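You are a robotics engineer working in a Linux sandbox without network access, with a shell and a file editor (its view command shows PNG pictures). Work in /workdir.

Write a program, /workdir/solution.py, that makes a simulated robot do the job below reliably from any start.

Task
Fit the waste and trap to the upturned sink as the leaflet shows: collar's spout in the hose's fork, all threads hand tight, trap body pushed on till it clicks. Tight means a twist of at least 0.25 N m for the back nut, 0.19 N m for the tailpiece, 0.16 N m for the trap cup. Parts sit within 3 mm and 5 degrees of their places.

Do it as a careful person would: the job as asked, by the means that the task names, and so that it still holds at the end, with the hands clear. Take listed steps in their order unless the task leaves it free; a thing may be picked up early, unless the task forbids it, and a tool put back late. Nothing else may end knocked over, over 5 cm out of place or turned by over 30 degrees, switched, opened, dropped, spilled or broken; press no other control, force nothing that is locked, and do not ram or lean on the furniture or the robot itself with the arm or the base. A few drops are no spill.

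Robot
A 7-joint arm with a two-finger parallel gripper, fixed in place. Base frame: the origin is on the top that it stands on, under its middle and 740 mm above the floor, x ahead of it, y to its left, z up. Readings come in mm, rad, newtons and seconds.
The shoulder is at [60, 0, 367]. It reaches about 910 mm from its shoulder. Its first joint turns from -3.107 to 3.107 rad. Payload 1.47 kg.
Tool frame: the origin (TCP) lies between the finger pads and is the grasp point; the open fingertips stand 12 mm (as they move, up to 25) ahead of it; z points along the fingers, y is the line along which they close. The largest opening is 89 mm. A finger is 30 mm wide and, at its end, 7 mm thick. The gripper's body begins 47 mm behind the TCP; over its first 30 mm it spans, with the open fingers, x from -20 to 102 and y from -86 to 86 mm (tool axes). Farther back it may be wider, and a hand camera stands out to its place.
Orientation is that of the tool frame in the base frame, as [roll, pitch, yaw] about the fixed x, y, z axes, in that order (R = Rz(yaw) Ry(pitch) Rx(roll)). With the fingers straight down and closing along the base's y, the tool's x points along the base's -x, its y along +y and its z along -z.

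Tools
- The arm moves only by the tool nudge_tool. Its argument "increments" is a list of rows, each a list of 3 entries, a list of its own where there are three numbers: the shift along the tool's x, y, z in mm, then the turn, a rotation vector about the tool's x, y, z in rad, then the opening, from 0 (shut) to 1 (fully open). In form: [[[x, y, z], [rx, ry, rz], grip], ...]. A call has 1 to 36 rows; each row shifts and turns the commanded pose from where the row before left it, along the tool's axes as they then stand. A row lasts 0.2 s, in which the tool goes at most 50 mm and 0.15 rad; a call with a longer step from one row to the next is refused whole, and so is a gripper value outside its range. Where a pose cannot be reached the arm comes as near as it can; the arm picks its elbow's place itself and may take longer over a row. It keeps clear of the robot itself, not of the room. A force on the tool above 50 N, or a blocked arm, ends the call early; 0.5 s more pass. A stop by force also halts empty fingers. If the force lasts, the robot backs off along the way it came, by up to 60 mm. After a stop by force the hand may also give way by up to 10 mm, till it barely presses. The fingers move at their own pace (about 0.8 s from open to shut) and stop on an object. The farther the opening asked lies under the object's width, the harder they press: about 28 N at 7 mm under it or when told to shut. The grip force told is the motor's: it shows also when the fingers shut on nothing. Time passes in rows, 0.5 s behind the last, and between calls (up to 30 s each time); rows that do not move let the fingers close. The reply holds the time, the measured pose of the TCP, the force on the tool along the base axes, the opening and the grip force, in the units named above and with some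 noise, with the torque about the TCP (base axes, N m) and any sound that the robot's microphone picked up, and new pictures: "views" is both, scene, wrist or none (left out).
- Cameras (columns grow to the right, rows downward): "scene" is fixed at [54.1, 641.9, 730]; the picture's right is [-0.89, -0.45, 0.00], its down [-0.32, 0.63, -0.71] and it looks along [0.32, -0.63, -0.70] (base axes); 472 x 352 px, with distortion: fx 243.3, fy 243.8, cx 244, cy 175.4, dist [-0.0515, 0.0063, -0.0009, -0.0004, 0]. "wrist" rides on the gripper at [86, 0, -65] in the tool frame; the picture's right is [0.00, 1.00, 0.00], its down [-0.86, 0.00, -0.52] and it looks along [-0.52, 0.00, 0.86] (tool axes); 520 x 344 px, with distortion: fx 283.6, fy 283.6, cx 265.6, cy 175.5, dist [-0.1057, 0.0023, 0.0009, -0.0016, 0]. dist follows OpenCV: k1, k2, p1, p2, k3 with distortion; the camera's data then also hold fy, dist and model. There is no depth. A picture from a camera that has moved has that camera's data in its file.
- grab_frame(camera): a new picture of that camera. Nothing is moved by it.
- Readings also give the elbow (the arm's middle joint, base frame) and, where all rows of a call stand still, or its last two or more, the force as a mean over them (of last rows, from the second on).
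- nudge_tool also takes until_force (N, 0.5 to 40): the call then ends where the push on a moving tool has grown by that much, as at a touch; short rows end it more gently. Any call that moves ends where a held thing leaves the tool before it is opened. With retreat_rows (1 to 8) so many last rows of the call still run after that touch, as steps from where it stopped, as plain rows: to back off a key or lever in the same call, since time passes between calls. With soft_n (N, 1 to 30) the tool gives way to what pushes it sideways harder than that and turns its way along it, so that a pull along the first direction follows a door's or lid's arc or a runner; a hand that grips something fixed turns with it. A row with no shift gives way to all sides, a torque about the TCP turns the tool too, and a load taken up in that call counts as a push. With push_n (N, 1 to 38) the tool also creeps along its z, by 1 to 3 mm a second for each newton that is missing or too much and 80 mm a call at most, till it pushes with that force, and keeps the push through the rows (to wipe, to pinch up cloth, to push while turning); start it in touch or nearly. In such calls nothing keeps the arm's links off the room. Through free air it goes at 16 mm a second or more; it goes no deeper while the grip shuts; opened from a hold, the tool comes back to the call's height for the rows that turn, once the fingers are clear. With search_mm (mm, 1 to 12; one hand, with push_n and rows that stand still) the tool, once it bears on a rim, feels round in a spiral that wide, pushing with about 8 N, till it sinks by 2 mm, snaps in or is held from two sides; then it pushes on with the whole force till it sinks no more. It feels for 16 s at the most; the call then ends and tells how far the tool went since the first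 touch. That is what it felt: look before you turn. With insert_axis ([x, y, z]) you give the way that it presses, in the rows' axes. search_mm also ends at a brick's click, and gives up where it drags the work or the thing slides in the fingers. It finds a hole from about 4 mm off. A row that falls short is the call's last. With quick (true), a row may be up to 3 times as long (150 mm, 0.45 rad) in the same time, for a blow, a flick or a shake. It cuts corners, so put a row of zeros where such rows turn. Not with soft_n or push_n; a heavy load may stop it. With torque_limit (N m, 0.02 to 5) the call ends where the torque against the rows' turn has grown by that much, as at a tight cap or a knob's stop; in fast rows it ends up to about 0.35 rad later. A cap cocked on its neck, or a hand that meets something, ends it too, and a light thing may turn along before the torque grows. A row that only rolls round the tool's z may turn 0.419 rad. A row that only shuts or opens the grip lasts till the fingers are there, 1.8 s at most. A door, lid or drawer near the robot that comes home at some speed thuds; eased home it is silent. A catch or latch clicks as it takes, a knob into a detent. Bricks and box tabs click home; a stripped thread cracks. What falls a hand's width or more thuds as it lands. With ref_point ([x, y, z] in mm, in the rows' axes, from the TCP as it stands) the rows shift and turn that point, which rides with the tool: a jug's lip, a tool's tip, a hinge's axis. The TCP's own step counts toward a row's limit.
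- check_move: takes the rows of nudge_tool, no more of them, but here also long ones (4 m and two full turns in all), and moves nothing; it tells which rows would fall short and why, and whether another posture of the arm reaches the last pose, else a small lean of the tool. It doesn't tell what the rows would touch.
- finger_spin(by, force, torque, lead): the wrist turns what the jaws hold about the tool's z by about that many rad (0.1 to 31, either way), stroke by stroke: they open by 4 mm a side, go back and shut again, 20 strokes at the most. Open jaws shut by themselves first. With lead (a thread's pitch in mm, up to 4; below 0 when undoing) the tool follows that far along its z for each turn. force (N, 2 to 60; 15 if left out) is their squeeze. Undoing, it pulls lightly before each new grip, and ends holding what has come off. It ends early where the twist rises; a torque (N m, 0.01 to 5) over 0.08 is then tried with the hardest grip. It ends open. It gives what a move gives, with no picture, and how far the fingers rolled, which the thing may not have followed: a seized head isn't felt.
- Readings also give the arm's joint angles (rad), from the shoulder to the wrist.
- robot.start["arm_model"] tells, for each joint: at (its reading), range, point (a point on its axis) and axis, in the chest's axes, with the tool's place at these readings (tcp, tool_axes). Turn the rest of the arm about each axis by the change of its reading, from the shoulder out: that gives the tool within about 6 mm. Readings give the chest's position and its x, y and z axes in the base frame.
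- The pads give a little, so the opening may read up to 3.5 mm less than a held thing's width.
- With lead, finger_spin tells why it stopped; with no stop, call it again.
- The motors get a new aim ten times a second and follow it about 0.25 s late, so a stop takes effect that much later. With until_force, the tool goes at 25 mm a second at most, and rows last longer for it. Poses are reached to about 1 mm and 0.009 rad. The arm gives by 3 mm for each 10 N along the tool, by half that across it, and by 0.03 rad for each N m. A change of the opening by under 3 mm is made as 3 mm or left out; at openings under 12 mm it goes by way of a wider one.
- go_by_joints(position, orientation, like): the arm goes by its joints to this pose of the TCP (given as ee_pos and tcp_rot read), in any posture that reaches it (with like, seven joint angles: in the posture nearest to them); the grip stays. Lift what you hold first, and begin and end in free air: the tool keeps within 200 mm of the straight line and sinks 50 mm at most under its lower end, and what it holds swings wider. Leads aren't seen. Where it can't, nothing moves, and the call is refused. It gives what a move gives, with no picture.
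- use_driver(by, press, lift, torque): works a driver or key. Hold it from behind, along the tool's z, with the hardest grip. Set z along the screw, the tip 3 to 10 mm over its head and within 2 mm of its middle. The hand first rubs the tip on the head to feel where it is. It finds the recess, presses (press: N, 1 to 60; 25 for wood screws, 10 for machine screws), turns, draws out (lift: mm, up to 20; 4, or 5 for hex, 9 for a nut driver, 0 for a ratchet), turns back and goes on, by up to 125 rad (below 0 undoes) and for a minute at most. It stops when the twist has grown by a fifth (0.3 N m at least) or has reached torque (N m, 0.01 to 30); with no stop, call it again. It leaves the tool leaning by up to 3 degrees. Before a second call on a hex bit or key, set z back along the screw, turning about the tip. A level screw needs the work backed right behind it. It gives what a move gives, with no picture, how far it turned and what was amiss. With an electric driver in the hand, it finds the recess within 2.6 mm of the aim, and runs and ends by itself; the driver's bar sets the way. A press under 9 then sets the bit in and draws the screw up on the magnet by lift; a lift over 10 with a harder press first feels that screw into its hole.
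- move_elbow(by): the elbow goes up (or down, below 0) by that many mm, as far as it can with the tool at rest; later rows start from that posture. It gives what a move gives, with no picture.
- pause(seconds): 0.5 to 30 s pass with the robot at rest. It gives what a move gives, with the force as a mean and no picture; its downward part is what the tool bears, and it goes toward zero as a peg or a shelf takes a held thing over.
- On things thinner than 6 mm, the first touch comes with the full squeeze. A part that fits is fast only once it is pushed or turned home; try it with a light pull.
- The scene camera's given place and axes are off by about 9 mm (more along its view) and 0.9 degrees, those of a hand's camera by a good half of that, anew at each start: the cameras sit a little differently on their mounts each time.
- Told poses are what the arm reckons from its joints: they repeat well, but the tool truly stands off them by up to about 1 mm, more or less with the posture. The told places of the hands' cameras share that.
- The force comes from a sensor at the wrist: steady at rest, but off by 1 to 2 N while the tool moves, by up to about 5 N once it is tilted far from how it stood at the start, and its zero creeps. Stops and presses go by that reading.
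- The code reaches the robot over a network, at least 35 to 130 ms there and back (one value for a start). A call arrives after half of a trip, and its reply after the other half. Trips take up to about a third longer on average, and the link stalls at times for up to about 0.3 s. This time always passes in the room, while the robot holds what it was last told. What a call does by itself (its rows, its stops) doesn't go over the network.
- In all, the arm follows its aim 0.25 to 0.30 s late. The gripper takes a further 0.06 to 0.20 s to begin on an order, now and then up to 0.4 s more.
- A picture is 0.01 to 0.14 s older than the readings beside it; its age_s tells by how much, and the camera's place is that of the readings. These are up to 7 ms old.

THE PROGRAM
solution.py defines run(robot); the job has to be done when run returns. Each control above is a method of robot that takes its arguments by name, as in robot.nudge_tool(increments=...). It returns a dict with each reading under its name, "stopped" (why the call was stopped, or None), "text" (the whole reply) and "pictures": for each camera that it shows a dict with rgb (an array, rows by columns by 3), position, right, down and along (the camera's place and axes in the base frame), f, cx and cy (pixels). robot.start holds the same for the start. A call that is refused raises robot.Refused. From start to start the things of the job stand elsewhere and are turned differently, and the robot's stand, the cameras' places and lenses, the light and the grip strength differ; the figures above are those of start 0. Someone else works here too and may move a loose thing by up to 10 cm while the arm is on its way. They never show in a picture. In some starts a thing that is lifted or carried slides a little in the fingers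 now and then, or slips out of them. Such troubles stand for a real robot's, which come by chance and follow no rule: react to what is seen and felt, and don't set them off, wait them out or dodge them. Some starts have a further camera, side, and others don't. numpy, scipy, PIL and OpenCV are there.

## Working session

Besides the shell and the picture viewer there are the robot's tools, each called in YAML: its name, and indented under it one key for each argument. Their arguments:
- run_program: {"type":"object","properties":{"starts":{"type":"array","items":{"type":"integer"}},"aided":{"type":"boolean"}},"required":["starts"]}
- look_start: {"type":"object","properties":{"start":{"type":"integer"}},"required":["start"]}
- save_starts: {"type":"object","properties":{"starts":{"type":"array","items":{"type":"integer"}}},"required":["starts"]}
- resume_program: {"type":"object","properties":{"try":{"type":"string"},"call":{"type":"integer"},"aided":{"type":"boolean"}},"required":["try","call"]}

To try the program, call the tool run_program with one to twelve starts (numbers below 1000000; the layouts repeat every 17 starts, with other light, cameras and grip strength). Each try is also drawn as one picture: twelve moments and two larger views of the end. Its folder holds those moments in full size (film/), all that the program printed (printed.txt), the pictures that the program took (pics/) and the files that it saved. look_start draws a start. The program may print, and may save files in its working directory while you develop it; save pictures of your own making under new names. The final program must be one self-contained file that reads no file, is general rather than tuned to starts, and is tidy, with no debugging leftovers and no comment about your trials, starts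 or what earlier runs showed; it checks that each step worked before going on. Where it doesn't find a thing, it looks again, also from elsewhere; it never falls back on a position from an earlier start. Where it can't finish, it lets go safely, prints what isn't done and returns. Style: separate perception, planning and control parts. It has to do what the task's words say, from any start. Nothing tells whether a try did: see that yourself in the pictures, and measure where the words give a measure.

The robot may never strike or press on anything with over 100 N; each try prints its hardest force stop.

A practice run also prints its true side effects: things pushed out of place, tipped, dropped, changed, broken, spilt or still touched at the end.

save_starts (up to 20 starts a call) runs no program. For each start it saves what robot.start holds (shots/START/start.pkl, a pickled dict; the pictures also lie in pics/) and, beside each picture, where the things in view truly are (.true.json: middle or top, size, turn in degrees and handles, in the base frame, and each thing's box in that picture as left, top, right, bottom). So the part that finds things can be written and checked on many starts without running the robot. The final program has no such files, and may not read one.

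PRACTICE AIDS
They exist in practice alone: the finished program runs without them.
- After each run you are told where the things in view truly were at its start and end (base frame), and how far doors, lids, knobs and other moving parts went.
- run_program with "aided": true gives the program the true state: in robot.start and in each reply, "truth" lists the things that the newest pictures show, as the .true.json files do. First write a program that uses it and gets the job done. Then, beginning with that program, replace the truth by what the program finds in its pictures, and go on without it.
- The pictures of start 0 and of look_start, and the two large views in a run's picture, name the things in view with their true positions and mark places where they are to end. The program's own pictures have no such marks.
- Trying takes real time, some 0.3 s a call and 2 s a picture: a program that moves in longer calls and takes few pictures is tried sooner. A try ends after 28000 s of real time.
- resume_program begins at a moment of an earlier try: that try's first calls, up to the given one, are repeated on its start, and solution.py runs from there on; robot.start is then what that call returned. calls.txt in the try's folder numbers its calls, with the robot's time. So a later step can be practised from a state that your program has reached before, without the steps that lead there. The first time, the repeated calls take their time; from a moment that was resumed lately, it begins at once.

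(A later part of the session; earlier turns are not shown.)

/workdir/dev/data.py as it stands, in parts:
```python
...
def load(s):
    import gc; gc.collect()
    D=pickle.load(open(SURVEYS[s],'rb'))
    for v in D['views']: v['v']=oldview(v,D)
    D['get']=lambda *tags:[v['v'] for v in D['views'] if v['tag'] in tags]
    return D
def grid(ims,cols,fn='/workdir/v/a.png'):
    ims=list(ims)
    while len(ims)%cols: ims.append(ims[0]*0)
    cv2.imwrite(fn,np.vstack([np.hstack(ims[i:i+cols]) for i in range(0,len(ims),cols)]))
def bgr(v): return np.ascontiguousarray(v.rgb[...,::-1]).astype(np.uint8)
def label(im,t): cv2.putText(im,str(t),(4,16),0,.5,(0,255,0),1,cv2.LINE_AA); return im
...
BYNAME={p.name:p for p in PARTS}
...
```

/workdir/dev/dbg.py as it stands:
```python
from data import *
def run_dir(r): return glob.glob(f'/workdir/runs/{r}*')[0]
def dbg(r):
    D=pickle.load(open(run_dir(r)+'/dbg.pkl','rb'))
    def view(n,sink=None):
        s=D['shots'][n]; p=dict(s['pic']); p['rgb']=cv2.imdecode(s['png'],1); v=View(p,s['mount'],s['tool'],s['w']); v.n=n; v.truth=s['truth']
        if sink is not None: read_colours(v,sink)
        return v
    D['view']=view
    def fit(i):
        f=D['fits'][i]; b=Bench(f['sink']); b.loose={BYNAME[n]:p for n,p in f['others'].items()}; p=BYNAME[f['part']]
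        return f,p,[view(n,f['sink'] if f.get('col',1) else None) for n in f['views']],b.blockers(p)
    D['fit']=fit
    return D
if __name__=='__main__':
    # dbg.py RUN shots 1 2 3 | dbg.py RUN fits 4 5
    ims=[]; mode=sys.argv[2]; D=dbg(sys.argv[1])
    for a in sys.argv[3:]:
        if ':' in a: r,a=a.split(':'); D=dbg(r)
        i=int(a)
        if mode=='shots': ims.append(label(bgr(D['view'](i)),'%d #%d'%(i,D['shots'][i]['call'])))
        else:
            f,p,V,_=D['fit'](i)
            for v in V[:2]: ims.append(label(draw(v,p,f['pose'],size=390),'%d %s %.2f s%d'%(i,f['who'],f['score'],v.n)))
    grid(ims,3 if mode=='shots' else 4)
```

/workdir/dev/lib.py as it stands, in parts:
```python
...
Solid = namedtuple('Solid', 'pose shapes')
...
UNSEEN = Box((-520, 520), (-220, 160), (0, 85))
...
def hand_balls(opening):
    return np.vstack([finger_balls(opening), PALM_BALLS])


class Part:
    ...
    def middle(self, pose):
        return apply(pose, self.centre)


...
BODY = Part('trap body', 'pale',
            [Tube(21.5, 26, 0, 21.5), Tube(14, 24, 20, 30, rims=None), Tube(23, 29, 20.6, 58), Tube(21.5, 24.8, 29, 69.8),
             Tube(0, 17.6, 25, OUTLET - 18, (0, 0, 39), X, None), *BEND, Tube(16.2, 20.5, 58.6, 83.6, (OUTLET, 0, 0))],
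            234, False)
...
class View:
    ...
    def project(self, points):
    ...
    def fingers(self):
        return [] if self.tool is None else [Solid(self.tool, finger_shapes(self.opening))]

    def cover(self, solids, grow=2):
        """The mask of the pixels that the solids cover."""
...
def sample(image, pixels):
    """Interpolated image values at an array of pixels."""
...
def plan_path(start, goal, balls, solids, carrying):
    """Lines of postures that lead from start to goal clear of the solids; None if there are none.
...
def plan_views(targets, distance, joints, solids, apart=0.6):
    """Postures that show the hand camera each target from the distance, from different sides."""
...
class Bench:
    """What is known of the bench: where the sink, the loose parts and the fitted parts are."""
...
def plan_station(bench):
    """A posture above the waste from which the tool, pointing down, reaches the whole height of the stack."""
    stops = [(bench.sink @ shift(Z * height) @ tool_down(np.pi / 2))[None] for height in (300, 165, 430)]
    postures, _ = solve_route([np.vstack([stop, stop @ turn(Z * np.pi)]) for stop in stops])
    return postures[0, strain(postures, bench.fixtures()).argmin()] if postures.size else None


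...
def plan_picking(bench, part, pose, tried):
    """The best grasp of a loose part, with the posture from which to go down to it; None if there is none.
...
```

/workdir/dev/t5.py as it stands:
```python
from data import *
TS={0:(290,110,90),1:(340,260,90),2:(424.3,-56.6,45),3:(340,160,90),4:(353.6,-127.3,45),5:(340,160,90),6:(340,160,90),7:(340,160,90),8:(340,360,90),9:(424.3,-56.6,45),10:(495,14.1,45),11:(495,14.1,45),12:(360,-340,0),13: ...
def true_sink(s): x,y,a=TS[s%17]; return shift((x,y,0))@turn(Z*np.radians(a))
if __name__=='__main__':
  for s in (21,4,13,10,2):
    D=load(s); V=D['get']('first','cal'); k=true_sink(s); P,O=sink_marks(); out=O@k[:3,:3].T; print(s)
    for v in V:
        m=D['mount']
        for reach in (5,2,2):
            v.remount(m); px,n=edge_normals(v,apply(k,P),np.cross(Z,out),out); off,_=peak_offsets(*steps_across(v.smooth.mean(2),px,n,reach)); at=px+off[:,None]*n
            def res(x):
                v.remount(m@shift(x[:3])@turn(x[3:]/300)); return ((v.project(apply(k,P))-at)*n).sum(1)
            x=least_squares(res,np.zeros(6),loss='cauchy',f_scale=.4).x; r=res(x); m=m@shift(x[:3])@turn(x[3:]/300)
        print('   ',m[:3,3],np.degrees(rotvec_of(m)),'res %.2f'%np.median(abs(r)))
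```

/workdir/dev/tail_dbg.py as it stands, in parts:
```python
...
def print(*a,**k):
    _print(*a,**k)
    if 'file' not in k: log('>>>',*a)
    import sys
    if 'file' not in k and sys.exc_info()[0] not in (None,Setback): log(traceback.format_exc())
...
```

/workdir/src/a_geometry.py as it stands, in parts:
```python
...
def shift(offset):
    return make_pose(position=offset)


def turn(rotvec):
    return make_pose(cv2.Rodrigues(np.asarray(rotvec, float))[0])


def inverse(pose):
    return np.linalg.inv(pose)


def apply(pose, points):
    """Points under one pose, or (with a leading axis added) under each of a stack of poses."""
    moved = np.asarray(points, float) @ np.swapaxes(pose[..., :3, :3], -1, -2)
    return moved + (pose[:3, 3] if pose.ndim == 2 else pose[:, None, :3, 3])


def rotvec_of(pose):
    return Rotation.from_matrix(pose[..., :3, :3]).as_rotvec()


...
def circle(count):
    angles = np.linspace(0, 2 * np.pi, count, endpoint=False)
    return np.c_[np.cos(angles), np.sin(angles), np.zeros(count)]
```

```bash
cd /workdir && grep -v "  twist" runs/038_start12/log.txt | awk '/tailpiece: fitted/{f=1} f' | cut -c1-200
```

```text
  662 >>> tailpiece: fitted
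  669   40:examine trap body 0.32 err [ 0.1 -0.3 -0.3] tilt 89.8/90 yaw 19.5/19.0 true [714.0, -298.0, 43.0] moved [ 0.2  0.2 -0.4] [-0.6  0.   0.2]
  669 PICK #298 trap body final False w 48.5 gc 5.6 lean 90 tilt 9 cost 6.9 [-0.5  1.   0.   1.1  0.1  0.9 -2.5] 2.4s
  677   41:recheck trap body 0.28 err [ 0.1 -0.  -0. ] tilt 89.9/90 yaw 19.5/19.0 true [714.0, -298.0, 43.0] moved [-0.   0.2  0.3] [ 0.2 -0.3 -0. ]
  683    #304 nudge_tool {'until_force': 5} [ 689.3 -342.    64.7] F [0.2, -0.1, 0.4] T [0.01, 0.05, 0.02] w 60.0 
  686    #306 nudge_tool {'until_force': 12} [ 688.9 -342.    89.4] F [-0.1, -0.3, 0.4] T [0.03, 0.04, 0.02] w 46.4 
  689   42:in_hand trap body -0.04 err [-1.5  6.6 23.9] tilt 95.1/77 yaw 21.4/15.0 true [715.0, -302.0, 110.0] moved [ 2.   1.2 -0.4] [-0.9  5.3 -0.7]
  689   43:in_hand trap body 0.17 err [1.  2.  5.9] tilt 76.3/77 yaw 16.6/15.0 true [715.0, -302.0, 110.0] (24 guesses, 2.5s)
  689 PLACE #308 (None, array([-1.4,  0.4,  0. ,  1.8,  1. ,  1.9,  0.8]), np.float64(0.5))
  703    #313 nudge_tool {} [ 384.1 -357.2  382.6] F [0.1, 0.2, -0.3] T [0.03, -0.05, -0.03] w 32.8 stopped in row 5: the held thing left the tool; the commanded pose is now the measured one
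  703 >>> trap body: the arm was stopped on its way (stopped in row 5: the held thing left the tool; the commanded pose is now the measured one)
  707    #316 nudge_tool {'until_force': 12} [ 367.5 -379.4  393.2] F [0.4, -0.4, -0.1] T [0.03, -0.02, 0.05] w 60.0 
  723   44:survey_sink+ trap body 0.05 err [ -8.6 -12.3  22.8] tilt 124.7/90 yaw 12.4/37.0 true [341.0, -81.0, 25.0] (8 guesses, 3.3s)
  723   45:survey_sink+ trap body 0.12 err [ 0.2  0.8 -2.1] tilt 92.0/90 yaw 37.1/37.0 true [341.0, -81.0, 25.0] (8 guesses, 2.8s)
  747   46:survey_sink+ trap body 0.13 err [ 0.1  0.5 -1.5] tilt 90.0/90 yaw 36.9/37.0 true [341.0, -81.0, 25.0] (8 guesses, 2.3s)
  747   47:survey_sink+ trap body 0.12 err [ 0.1  0.5 -1.4] tilt 90.0/90 yaw 36.9/37.0 true [341.0, -81.0, 25.0] (8 guesses, 1.5s)
  768   48:survey+ trap body 0.06 err [ -9.9 -25.8  20.6] tilt 46.6/90 yaw -29.5/37.0 true [341.0, -81.0, 25.0] (8 guesses, 3.2s)
  768   49:survey+ trap body -0.08 err [ 207.  -329.8   30.1] tilt 42.9/90 yaw -98.7/37.0 true [341.0, -81.0, 25.0] (8 guesses, 3.7s)
  792   50:survey+ trap body 0.27 err [ 0.5 -1.8  0.6] tilt 89.3/90 yaw 36.9/37.0 true [341.0, -81.0, 25.0] (8 guesses, 4.1s)
  806   51:survey+ trap body 0.04 err [593.9 216.6  20. ] tilt 111.7/90 yaw -106.4/37.0 true [341.0, -81.0, 25.0] (8 guesses, 2.3s)
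  806   52:survey+ trap body 0.07 err [614.9 205.1  25.1] tilt 78.7/90 yaw -53.8/37.0 true [341.0, -81.0, 25.0] (8 guesses, 3.0s)
  829   53:survey+ trap body -0.08 err [-40.2 -26.4  20.9] tilt 78.4/90 yaw -98.4/37.0 true [341.0, -81.0, 25.0] (8 guesses, 2.6s)
  829   54:survey+ trap body -0.10 err [-32.2   8.3  -5.4] tilt 76.2/90 yaw 91.0/37.0 true [341.0, -81.0, 25.0] (8 guesses, 5.1s)
  856   55:survey+ trap body 0.20 err [ 0.3 -0.1 -0.3] tilt 89.7/90 yaw 37.1/37.0 true [341.0, -81.0, 25.0] (8 guesses, 6.1s)
  878   56:survey+ trap body -0.02 err [ -71.4 -415.6   98. ] tilt 134.0/90 yaw -176.4/37.0 true [341.0, -81.0, 25.0] (8 guesses, 3.7s)
  878   57:survey+ trap body -0.05 err [ -45.7 -412.5   88. ] tilt 90.9/90 yaw -143.5/37.0 true [341.0, -81.0, 25.0] (8 guesses, 3.2s)
  898   58:survey+ trap body -0.08 err [ 150.4 -410.8   35.5] tilt 177.8/90 yaw 12.2/37.0 true [341.0, -81.0, 25.0] (8 guesses, 3.3s)
  898   59:survey+ trap body -0.08 err [ 154.  -404.1   46.9] tilt 26.7/90 yaw 178.4/37.0 true [341.0, -81.0, 25.0] (8 guesses, 3.3s)
  922   60:survey+ trap body -0.10 err [-183.3 -306.8   33.2] tilt 39.4/90 yaw -76.8/37.0 true [341.0, -81.0, 25.0] (8 guesses, 3.7s)
  922   61:survey+ trap body -0.08 err [-180.9 -312.2   32.4] tilt 39.7/90 yaw -74.8/37.0 true [341.0, -81.0, 25.0] (8 guesses, 3.3s)
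  950   62:survey_sink+ trap body 0.13 err [ 0.2  1.  -1.6] tilt 90.8/90 yaw 37.4/37.0 true [341.0, -81.0, 25.0] (8 guesses, 2.4s)
  950   63:survey_sink+ trap body 0.13 err [ 0.2  1.  -1.6] tilt 90.9/90 yaw 37.5/37.0 true [341.0, -81.0, 25.0] (8 guesses, 2.6s)
  972   64:survey+ trap body 0.18 err [-0.9 -1.9  0.3] tilt 90.2/90 yaw 37.4/37.0 true [341.0, -81.0, 25.0] (8 guesses, 3.0s)
  972 >>> trap body: it is nowhere to be seen
  972 >>> not done: trap body, dip tube, trap cup
```

View /workdir/runs/038_start12/film.png

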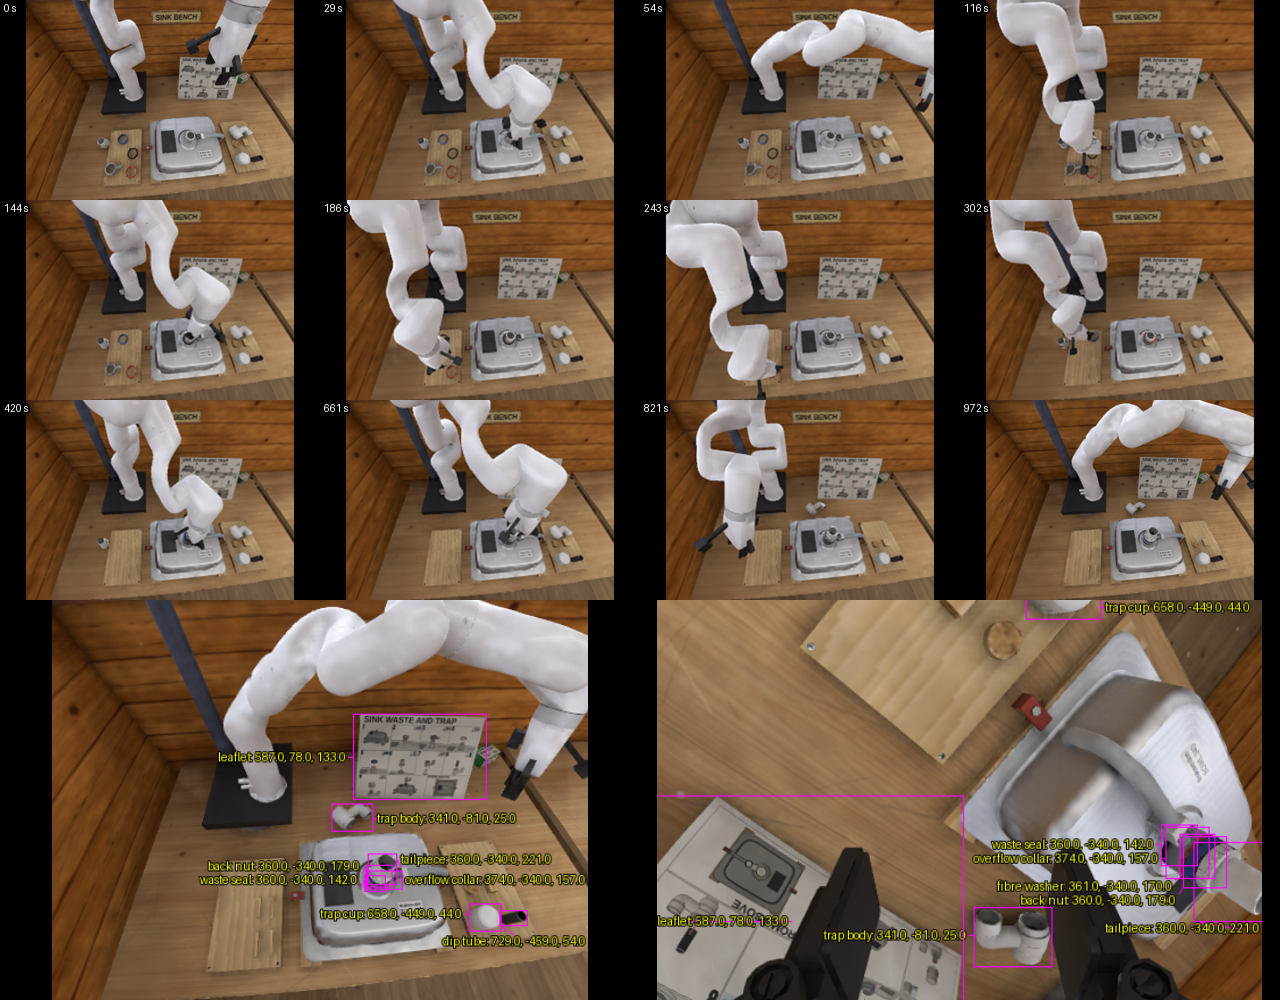

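```bash
cd /workdir/dev && export OMP_NUM_THREADS=1 && cat > t33.py <<'EOF'
from dbg import *
D=dbg('038_start12'); f=D['fits'][50]; b=Bench(f['sink']); b.posture=plan_station(b)
b.loose={BYNAME[n]:p for n,p in f['others'].items()}; b.loose[BODY]=f['pose']
solids=b.solids()+[Solid(b.sink,[UNSEEN])]
for d in (215,260,300,350):
    V=plan_views([BODY.middle(f['pose'])]*2,d,b.posture,solids,.7); print(d,V,[plan_path(b.posture,v,hand_balls(89),solids,False) is not None for v in V])
print(plan_picking(b,BODY,f['pose'],[]))
import json
L=[]
for fn in glob.glob('/workdir/shots/*/pics/*scene.true.json')+glob.glob('/workdir/shots/*/*scene.true.json'):
    T=json.load(open(fn)); T=T if isinstance(T,list) else T.get('things',T)
    s=int(fn.split('/')[3])
    from t5 import true_sink
    for t in T:
        if t['name'] not in BYNAME: L.append((s,t['name'],apply(inverse(true_sink(s)),t['centre']).round(),t.get('size'),round(t.get('yaw',0)-np.degrees(rotvec_of(true_sink(s))[2]))))
for l in sorted(L,key=lambda l:(l[1],l[0])): print(*l)
EOF
python3 t33.py; python3 dbg.py 038_start12 fits 41 42 43
```

```text
215 [] []
260 [array([-0.84, -0.22, -0.  ,  2.76,  0.67,  0.9 , -2.39]), array([-0.49, -0.01,  0.  ,  2.49,  0.17,  0.89,  0.44])] [True, True]
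300 [array([-0.53, -0.01,  0.  ,  2.38,  0.15,  1.  ,  0.43]), array([-0.87, -0.33, -0.  ,  2.73,  0.6 ,  1.04, -2.31])] [True, True]
350 [array([-0.85, -0.27,  0.  ,  2.5 ,  0.46,  1.26, -2.38]), array([-0.47,  0.06,  0.  ,  2.16,  0.08,  1.16,  0.27])] [True, True]Traceback (most recent call last):
  File "/workdir/dev/t33.py", line 7, in <module>
    print(plan_picking(b,BODY,f['pose'],[]))
          ~~~~~~~~~~~~^^^^^^^^^^^^^^^^^^^^^
  File "/workdir/dev/lib.py", line 1159, in plan_picking
    placings[key] = plan_placing(bench, part, grasp)
                    ~~~~~~~~~~~~^^^^^^^^^^^^^^^^^^^^
  File "/workdir/dev/lib.py", line 1100, in plan_placing
    places = [place for place in bench.places(part, grasp) if (place.pose @ grasp.pose)[2, 2] < 0.3]
                                 ~~~~~~~~~~~~^^^^^^^^^^^^^
  File "/workdir/dev/lib.py", line 1069, in places
    pose = shift(Z * STAND_OFF.get(part, 0)) @ self.seat(part)
                                               ~~~~~~~~~^^^^^^
  File "/workdir/dev/lib.py", line 1043, in seat
    return make_pose(self.sink[:3, :3], (*self.entry(part)[:2], part.seat))
                                          ~~~~~~~~~~^^^^^^
  File "/workdir/dev/lib.py", line 1040, in entry
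    return apply(self.fitted[host], Z * host.height) if host else apply(self.sink, Z * WASTE_TOP)
                 ~~~~~~~~~~~^^^^^^
KeyError: <lib.Part object at 0x7fbab14069e0>
```

View /workdir/v/a.png

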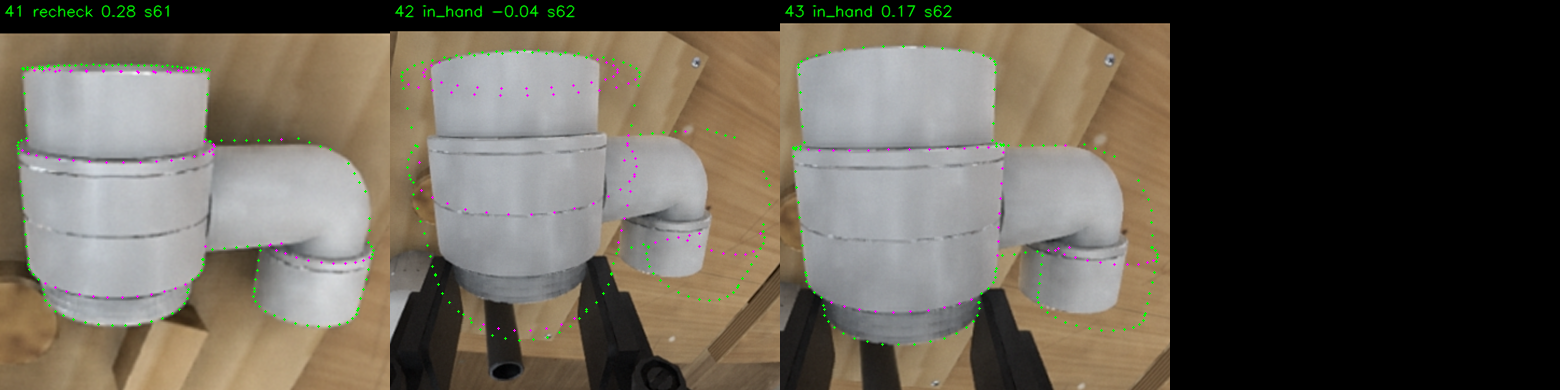

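```bash
cd /workdir && for d in runs/03[0-8]*; do grep -E "PICK|in_hand|left the tool|fingers hold|PLACE" $d/log.txt | awk -v d=${d#runs/} '/PICK/{p=$0; n=0; sub(/^ *[0-9]+ PICK #[0-9]+ /,"",p); sub(/ cost.*/,"",p); if (p ~ /trap body final False|tailpiece final False|cup final False/) {on=1; printf "\n%s %s:",d,p} else on=0} on&&/in_hand/{s=$0; sub(/.*in_hand [a-z]+( [a-z]+)? /,"",s); sc=s; sub(/ err.*/,"",sc); m=s; if (m ~ /moved/) sub(/.*moved/,"",m); else m=" (multi)"; gsub(/ +/," ",m); printf " {%s%s}",sc,m} on&&/left the tool/{printf " LEFT"}'; done | cut -c1-260
```

```text
030_start13 tailpiece final False w 39 lean 90 tilt 11: {0.18 [-0.4 0. -0.3] [0. 0.1 0.1]} {0.18 (multi)} {0.19 [ 0.2 0. -0.1] [ 0. 0.1 -0.1]}
030_start13 trap body final False w 48.5 lean 75 tilt 26: {0.26 [ 0.3 -0.1 0.1] [-0.4 -0.5 0.1]} {0.25 [ 0.8 -0.6 -0.5] [-2.7 -1.7 -0.5]}
030_start4 trap body final False w 48.5 lean 90 tilt 26: {0.23 [ 0.2 0.7 -0.4] [-0.4 0.5 1.2]} {0.26 [-0.5 -0.4 1. ] [ 0.2 -2.1 -0.4]}
031_start10 tailpiece final False w 39 gc 4.6 lean 30 tilt 30: {0.21 [ 0.6 0. -1.5] [-0. 0.4 0.6]} {0.21 [-0. -0.1 0. ] [ 0. 0.5 -0.3]}
031_start10 trap body final False w 51 gc 7.9 lean 90 tilt 4: {0.15 [ 0.8 0.5 -0. ] [ 0.1 -0.4 -1.1]} {0.15 (multi)} {0.15 [-0.3 0.1 0.1] [-0.1 0. 0.2]} {0.15 (multi)}
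031_start10 trap body final False w 48.5 gc 4.9 lean 90 tilt 21: {0.24 [-0.4 -0.4 -0.5] [-1.1 0. -0.1]} {0.27 [-0. -0.1 -0.3] [-0.4 0.1 0.1]}
031_start10 trap cup final False w 57.5 gc 4.6 lean 30 tilt 31: {0.16 [ 2.1 -0.1 0.9] [ 0.1 -0.4 -0.7]} {0.16 (multi)} {0.19 [0.2 0.1 0.1] [ 0. 0.1 -0.3]}
035_start0 trap body final False w 48.5 gc 4.7 lean 45 tilt 5: {0.27 [ 1.1 -0.2 0.2] [ 0.4 0.5 -0.5]} {0.27 [0.1 0. 0.1] [ 0.1 0.1 -0. ]}
035_start15 trap body final False w 48.5 gc 4.9 lean 90 tilt 24: {0.23 [1.1 0.1 0.1] [-0.2 -0.1 0.2]} {0.26 [-0. -0.2 0. ] [0.3 0.4 0.1]}
035_start15 trap cup final False w 57.5 gc 4.4 lean 15 tilt 10: {0.18 [-0.4 -0.2 0.7] [ 0. -0.7 -0.2]} {0.18 (multi)} {0.18 [-0.1 0. 0.1] [-0.1 0. 0.4]}
035_start2 trap body final False w 48.5 gc 4.9 lean 90 tilt 4: {0.25 [0.2 0. 1.2] [-0.7 0.2 -0. ]} {0.25 [-0. 0.1 0. ] [0. 0.2 0. ]}
035_start2 trap cup final False w 57.5 gc 4.6 lean 30 tilt 9: {0.19 [0.6 0.1 1. ] [-0. 0.6 0.2]} {0.14 [ 0.1 0.1 -0.9] [-0.1 -1.9 0.9]} {0.14 (multi)}
035_start3 trap body final False w 48.5 gc 4.8 lean 60 tilt 24:
035_start3 trap body final False w 48.5 gc 4.8 lean 60 tilt 23: {0.21 [-2. -0.9 1.4] [0.5 1.1 2.8]} {0.19 [-2.8 0.6 1.7] [-0.6 -0.1 -2.3]}
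035_start5 trap body final False w 48.5 gc 4.9 lean 75 tilt 16: {0.24 [ 0.7 -0.1 0. ] [ 0.9 -1.1 0. ]} {0.26 [ 0. -0.1 -0. ] [-0.1 0.5 0.2]}
035_start6 tailpiece final False w 39 gc 4.7 lean 45 tilt 27: {0.19 [0.7 0.1 0.9] [-0. 0. 0.2]} {0.10 [ 0.5 -0.3 2.5] [-0. 4.9 0.5]} {0.23 (multi)}
035_start6 trap body final False w 48.5 gc 4.9 lean 75 tilt 18: {0.25 [ 0.2 -0.1 0.6] [ 0.3 -0.5 -0. ]} {0.27 [ 0.3 0.1 -0.2] [-0.5 1.1 0.2]}
037_start2 trap body final False w 48.5 gc 4.9 lean 90 tilt 4: {0.25 [ 0.1 -0.2 -0. ] [ 0.5 0.1 -0. ]} {0.24 [ 0.1 -0. 0.1] [ 0.2 0.2 -0.1]}
037_start2 trap cup final False w 57.5 gc 4.6 lean 30 tilt 9: {0.19 [-0.3 0.1 1.7] [ 0. 0.6 -0.6]} {0.13 [ 0. 0. -0.] [-0.1 0.2 1. ]} {0.14 (multi)}
037_start8 trap body final False w 40 gc 5.5 lean 60 tilt 37: {0.22 [ 0.1 -0.2 0.2] [ 0.3 0.1 -0.1]} {0.26 [ 0.2 0.1 -0.3] [-0.2 -0. -0.3]}
037_start8 trap cup final False w 57.5 gc 4.6 lean 30 tilt 9: {0.24 [ 1. -0. -1.3] [ 0.1 0.4 -1.7]} {0.22 [-0.1 0. -0.1] [-0. -0.1 0.3]}
038_start12 trap body final False w 48.5 gc 5.6 lean 90 tilt 9: {-0.04 [ 2. 1.2 -0.4] [-0.9 5.3 -0.7]} {0.17 (multi)} LEFT LEFT
038_start13 tailpiece final False w 39 gc 4.9 lean 90 tilt 8: {0.18 [-0.1 -0.1 0.4] [0. 0. 0.2]} {0.20 [ 0.5 0.1 -0.1] [-0. 0.3 -0. ]}
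038_start13 trap body final False w 48.5 gc 4.9 lean 75 tilt 25: {0.14 [-0.2 -0.1 1.5] [-2.2 1.8 -1. ]} {0.26 (multi)} {0.27 [-0.2 0.1 0.1] [0.1 0.6 0.1]}
038_start14 tailpiece final False w 39 gc 4.7 lean 45 tilt 45: {0.18 [ 0.8 -0.1 -0.8] [-0. -1.2 0.6]} {0.19 [-0. -0. 0.] [-0. 0.8 0.3]}
038_start14 trap body final False w 48.5 gc 4.9 lean 90 tilt 6: {0.24 [-1.1 -0. 0.8] [-0.2 -0.1 0.4]} {0.28 [0.1 0.2 0. ] [ 0.1 -0.1 -0.2]}
038_start14 trap cup final False w 57.5 gc 4.4 lean 15 tilt 15: {0.24 [ 0.7 -0.1 -0.2] [0.1 0.2 0.5]} {0.25 [ 0.2 0.2 -0.2] [-0.3 0.4 -1.9]}
038_start15 trap body final False w 48.5 gc 4.9 lean 90 tilt 24: {0.24 [0.3 0.1 0.3] [0.2 0.1 0.3]} {0.26 [-0. -0.2 0. ] [ 0.5 0.1 -0.1]}
038_start15 trap cup final False w 57.5 gc 4.4 lean 15 tilt 8: {0.19 [ 0.2 0.1 -0.5] [ 0.3 -0.5 -1.8]} {0.16 [-0. -0. 0.1] [-0.2 -0.5 1. ]} {0.16 (multi)}
038_start16 trap body final False w 40 gc 5.6 lean 75 tilt 11: {0.22 [ 0.1 0.1 -0.5] [ 0.1 -0.1 -0. ]} {0.23 [-0.1 -0.1 0.1] [0.2 0. 0.3]}grep: runs/032_start13/log.txt: No such file or directory
grep: runs/033_start13/log.txt: No such file or directory
grep: runs/034_start13/log.txt: No such file or directory
```

```bash
cd /workdir/dev && export OMP_NUM_THREADS=1 && sed -i 's/^print(plan_picking(b,BODY/for p in WASTE_PARTS: b.fitted[p]=b.loose.pop(p)\nprint(plan_picking(b,BODY/' t33.py && python3 t33.py 2>&1 | tail -75 | cut -c1-150; ls ../shots/0 ../shots/0/pics
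```

```text
215 [] []
260 [array([-0.84, -0.22, -0.  ,  2.76,  0.67,  0.9 , -2.39]), array([-0.49, -0.01,  0.  ,  2.49,  0.17,  0.89,  0.44])] [True, True]
300 [array([-0.53, -0.01,  0.  ,  2.38,  0.15,  1.  ,  0.43]), array([-0.87, -0.33, -0.  ,  2.73,  0.6 ,  1.04, -2.31])] [True, True]
350 [array([-0.85, -0.27,  0.  ,  2.5 ,  0.46,  1.26, -2.38]), array([-0.47,  0.06,  0.  ,  2.16,  0.08,  1.16,  0.27])] [True, True]
Picking(pose=array([[  0.8 ,   0.07,   0.6 , 288.6 ],
       [  0.6 ,   0.07,  -0.8 , -70.23],
       [ -0.1 ,   0.99,   0.01,  28.58],
       [  0.  ,   0.  ,   0.  ,   1.  ]]), grasp=Grasp(pose=array([[ 0.  ,  0.97,  0.26, -3.32],
       [ 0.  ,  0.26, -0.97, 12.38],
       [-1.  ,  0.  , -0.  , 75.  ],
       [ 0.  ,  0.  ,  0.  ,  1.  ]]), width=48.5, final=False, cost=np.float64(4.9)), joints=array([ 0.77, -0.38, -1.58,  2.88, -0.78,  0.32, -2.29])
../shots/0:
pics
start.pkl

../shots/0/pics:
000_scene.json
000_scene.png
000_scene.true.json
000_wrist.json
000_wrist.png
000_wrist.true.json
```

```bash
cd /workdir && python3 - <<'EOF'
import json,glob
for fn in sorted(glob.glob('shots/*/pics/*.true.json'))[:200]:
    T=json.load(open(fn)); T=T if isinstance(T,list) else T.get('things',T)
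    for t in T:
        if t['name'] not in ('waste seal','overflow collar','fibre washer','back nut','tailpiece','trap body','dip tube','trap cup'): print(fn,t)
EOF
grep -h -o "leaflet middle [^;]*" -r runs/*/ 2>/dev/null | sort | uniq -c | head; cd dev; OMP_NUM_THREADS=1 python3 - <<'EOF'
from dbg import *
from t5 import true_sink
seen={}
for d in sorted(glob.glob('/workdir/runs/03*/dbg.pkl')):
    s=int(d.split('start')[1].split('/')[0])
    for sh in pickle.load(open(d,'rb'))['shots']:
        for t in sh['truth'] or []:
            if t['name'] not in BYNAME: seen[s,t['name']]=(apply(inverse(true_sink(s)),t['centre']).round(),t.get('size'),round(t.get('yaw',0)-np.degrees(rotvec_of(true_sink(s))[2])),t.get('tilt'))
for k in sorted(seen): print(k,*seen[k])
EOF
```

```text
(0, 'leaflet') [325. 375. 133.] [420.0, 193.0, 265.0] 4 0
(2, 'leaflet') [252. 411. 133.] [420.0, 193.0, 265.0] 18 0
(2, 'sink clip box') [600. 506.  28.] [100.0, 65.0, 55.0] 24 0
(3, 'leaflet') [322. 311. 133.] [420.0, 193.0, 265.0] 7 0
(4, 'leaflet') [297. 344. 133.] [420.0, 193.0, 265.0] 11 0
(5, 'leaflet') [436. 261. 133.] [420.0, 193.0, 265.0] -14 0
(6, 'leaflet') [288. 354. 133.] [420.0, 193.0, 265.0] 7 0
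(7, 'leaflet') [310. 410. 133.] [420.0, 193.0, 265.0] 1 0
(8, 'leaflet') [375. 314. 133.] [420.0, 193.0, 265.0] -4 0
(9, 'leaflet') [356. 300. 133.] [420.0, 193.0, 265.0] -3 0
(10, 'leaflet') [298. 356. 133.] [420.0, 193.0, 265.0] -7 0
(11, 'leaflet') [327. 310. 133.] [420.0, 193.0, 265.0] 1 0
(12, 'leaflet') [227. 418. 133.] [420.0, 193.0, 265.0] -6 0
(13, 'leaflet') [449. 250. 133.] [420.0, 193.0, 265.0] -9 0
(14, 'leaflet') [244. 336. 133.] [420.0, 193.0, 265.0] 14 0
(15, 'leaflet') [338. 367. 133.] [420.0, 193.0, 265.0] 0 0
(16, 'leaflet') [300. 358. 133.] [420.0, 193.0, 265.0] -11 0
(19, 'leaflet') [252. 411. 133.] [420.0, 193.0, 265.0] 18 0
(32, 'leaflet') [338. 367. 133.] [420.0, 193.0, 265.0] 0 0
```

```bash
cd /workdir/dev && OMP_NUM_THREADS=1 python3 - <<'EOF'
from dbg import *
ims=[]
for r in ('035_start5','038_start13','038_start12','037_start8'):
    D=dbg(r); c=[]
    for n,sh in enumerate(D['shots']):
        for t in sh['truth'] or []:
            if t['name']=='leaflet':
                b=t['box']; c.append(((b[2]-b[0])*(b[3]-b[1]),n,t))
    print(r,[x[1] for x in c],c[0][2])
    for _,n,t in sorted(c,key=lambda x:-x[0])[:3]:
        v=D['view'](n); im=bgr(v); P=shift(t['centre'])@turn(Z*np.radians(t['yaw'])); h=np.array(t['size'])/2
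        for a in product((-1,1),repeat=3):
            for k in range(3):
                if a[k]<0:
                    b=list(a); b[k]=1; L=apply(P,np.linspace(h*a,h*b,60)); L=L[(L-v.eye)@v.axes[:,2]>30]
                    for p in v.project(L): cv2.circle(im,tuple(map(int,p)),1,(0,255,0),-1)
        ims.append(label(im,f'{r} {n}'))
grid(ims,3)
EOF
```

```text
Traceback (most recent call last):
  File "<stdin>", line 8, in <module>
KeyError: 'box'
```

View /workdir/v/a.png

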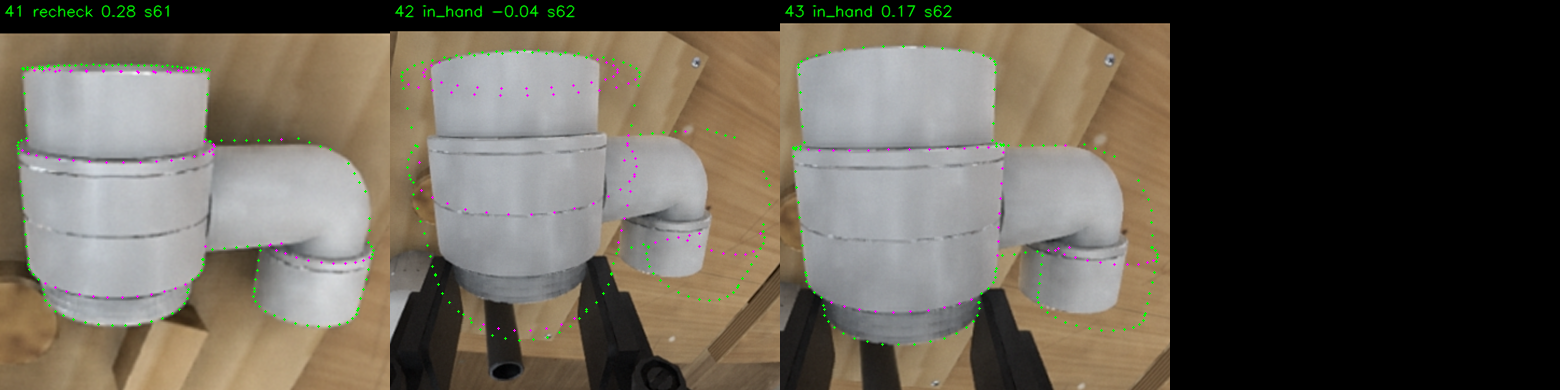

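```bash
cd /workdir/dev && cat > t34.py <<'EOF'
from dbg import *
ims=[]
for r in ('035_start5','038_start13','038_start12','037_start8'):
    D=dbg(r); c=[]
    for n,sh in enumerate(D['shots']):
        for t in sh['truth'] or []:
            if t['name']=='leaflet':
                v=D['view'](n); c.append((np.linalg.norm(v.project(np.array(t['centre']))-v.middle),n,t))
    print(r,[x[1] for x in c],c[0][2])
    for _,n,t in sorted(c,key=lambda x:x[0])[:3]:
        v=D['view'](n); im=bgr(v); P=shift(t['centre'])@turn(Z*np.radians(t['yaw'])); h=np.array(t['size'])/2
        for a in product((-1,1),repeat=3):
            for k in range(3):
                if a[k]<0:
                    b=list(a); b[k]=1; L=apply(P,np.linspace(h*a,h*b,60)); L=L[(L-v.eye)@v.axes[:,2]>30]
                    for p in v.project(L): cv2.circle(im,tuple(map(int,p)),1,(0,255,0),-1)
        ims.append(label(im,f'{r} {n}'))
grid(ims,3)
EOF
OMP_NUM_THREADS=1 python3 t34.py
```

```text
035_start5 [9, 10, 11, 61, 62, 63, 64, 74, 75, 76, 77, 81, 82, 83, 84] {'name': 'leaflet', 'centre': [79.0, 596.0, 133.0], 'size': [420.0, 193.0, 265.0], 'yaw': 76.0, 'tilt': 0, 'foot_top_z': [0.0, 265.0]}
038_start13 [11, 13, 14, 59, 60, 61, 62, 72, 73, 74, 75, 79, 80, 81, 82, 83, 84, 85, 86, 87] {'name': 'leaflet', 'centre': [90.0, 659.0, 133.0], 'size': [420.0, 193.0, 265.0], 'yaw': 81.0, 'tilt': 0, 'foot_top_z': [0.0, 265.0]}
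038_start12 [8, 14, 59, 60, 61, 62, 63, 66, 72, 73, 74, 75, 76, 77, 79, 87, 88, 101, 107] {'name': 'leaflet', 'centre': [587.0, 77.0, 133.0], 'size': [420.0, 193.0, 265.0], 'yaw': -5.0, 'tilt': 0, 'foot_top_z': [0.0, 265.0]}
037_start8 [11, 13, 14, 59, 60, 72, 73, 74, 75, 79, 80, 81, 82] {'name': 'leaflet', 'centre': [26.0, 735.0, 133.0], 'size': [420.0, 193.0, 265.0], 'yaw': 86.0, 'tilt': 0, 'foot_top_z': [0.0, 265.0]}
```

View /workdir/v/a.png

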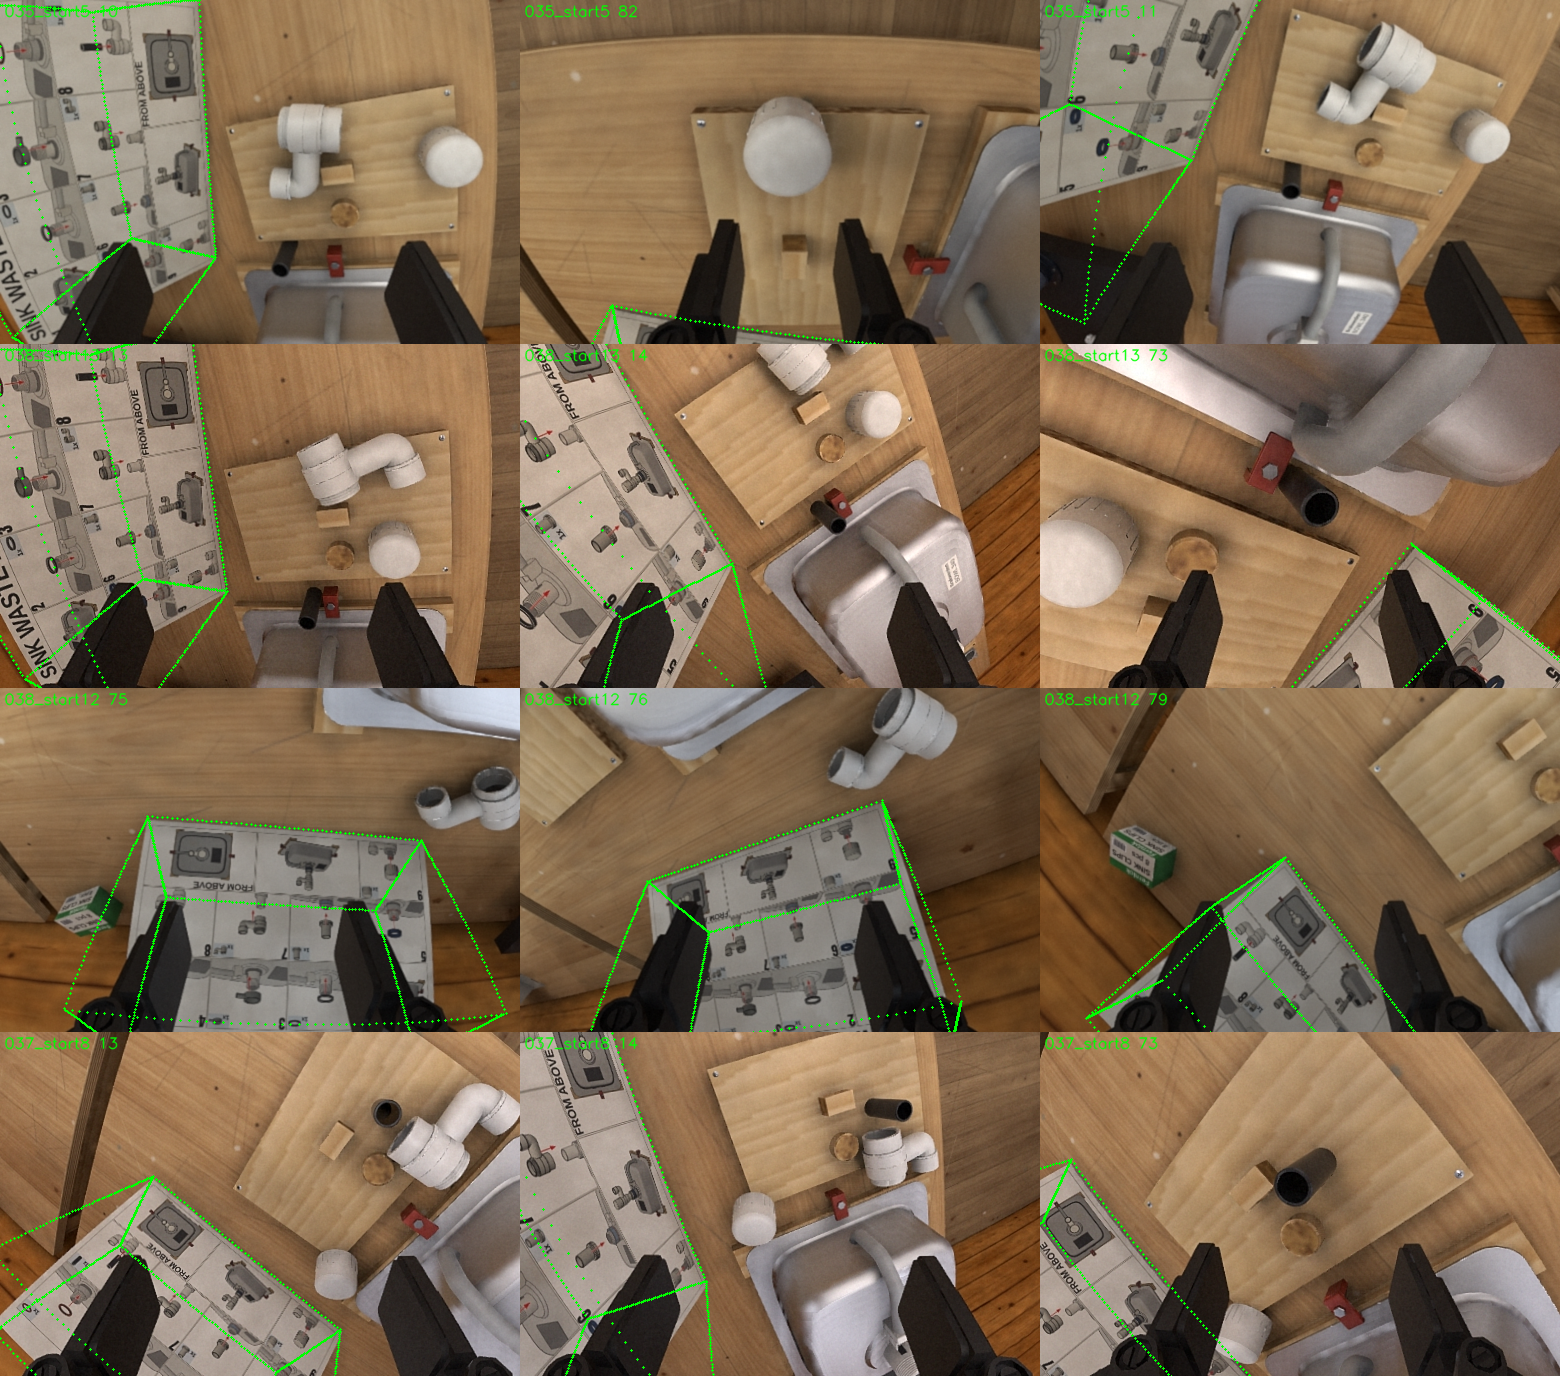

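```bash
cd /workdir/dev && cat > t35.py <<'EOF'
from dbg import *
from t5 import true_sink
def marks(lean,d=12):
    L=265/np.cos(lean)
    a=np.linspace(-195,195,14); b=np.linspace(15,L-15,10)
    P=np.vstack([np.c_[a,0*a,0*a],np.c_[0*b-210,0*b,b],np.c_[0*b+210,0*b,b]]); N=np.vstack([np.tile(Z,(14,1)),np.tile(X,(10,1)),np.tile(-X,(10,1))])
    T=turn(-X*lean); return apply(T,P+d*N),apply(T,P-d*N)
tot=0
for r in ('035_start5','038_start13','038_start12','037_start8','035_start3','037_start2'):
    D=dbg(r); sink=D['fits'][0]['sink']; t=[t for sh in D['shots'] for t in sh['truth'] or [] if t['name']=='leaflet'][0]
    P=shift(np.array(t['centre'])*(1,1,0))@turn(Z*np.radians(t['yaw']))@shift(-96.5*Y)
    V=[D['view'](n,sink) for n,sh in enumerate(D['shots']) if any(t['name']=='leaflet' for t in sh['truth'] or [])]
    row=[]
    for lean in np.radians(np.arange(15,42,2)):
        I,O=marks(lean,4); s=0
        for v in V:
            e=((v.shares['pale']-.5)*~v.cover(v.fingers())).astype(np.float32); e=np.pad(e[1:-1,1:-1],1)
            s+=(sample(e,v.project(apply(P,I)))-sample(e,v.project(apply(P,O)))).sum()
        row.append(s)
    print(r,np.round(row)); tot=tot+np.array(row)
print(np.arange(15,42,2)[tot.argmax()])
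EOF
OMP_NUM_THREADS=1 python3 t35.py
```

```text
035_start5 [33. 36. 40. 44. 47. 52. 56. 57. 51. 50. 50. 50. 51. 52.]
038_start13 [53. 57. 61. 64. 68. 73. 79. 85. 86. 81. 79. 77. 77. 77.]
038_start12 [100. 103. 108. 111. 116. 122. 125. 130. 122. 117. 116. 115. 114. 112.]
037_start8 [38. 41. 44. 47. 51. 55. 61. 63. 63. 60. 56. 54. 53. 53.]
035_start3 [30. 34. 38. 40. 46. 52. 57. 59. 51. 48. 47. 45. 44. 43.]
037_start2 [43. 45. 46. 48. 51. 53. 54. 54. 53. 51. 51. 51. 51. 50.]
29
```

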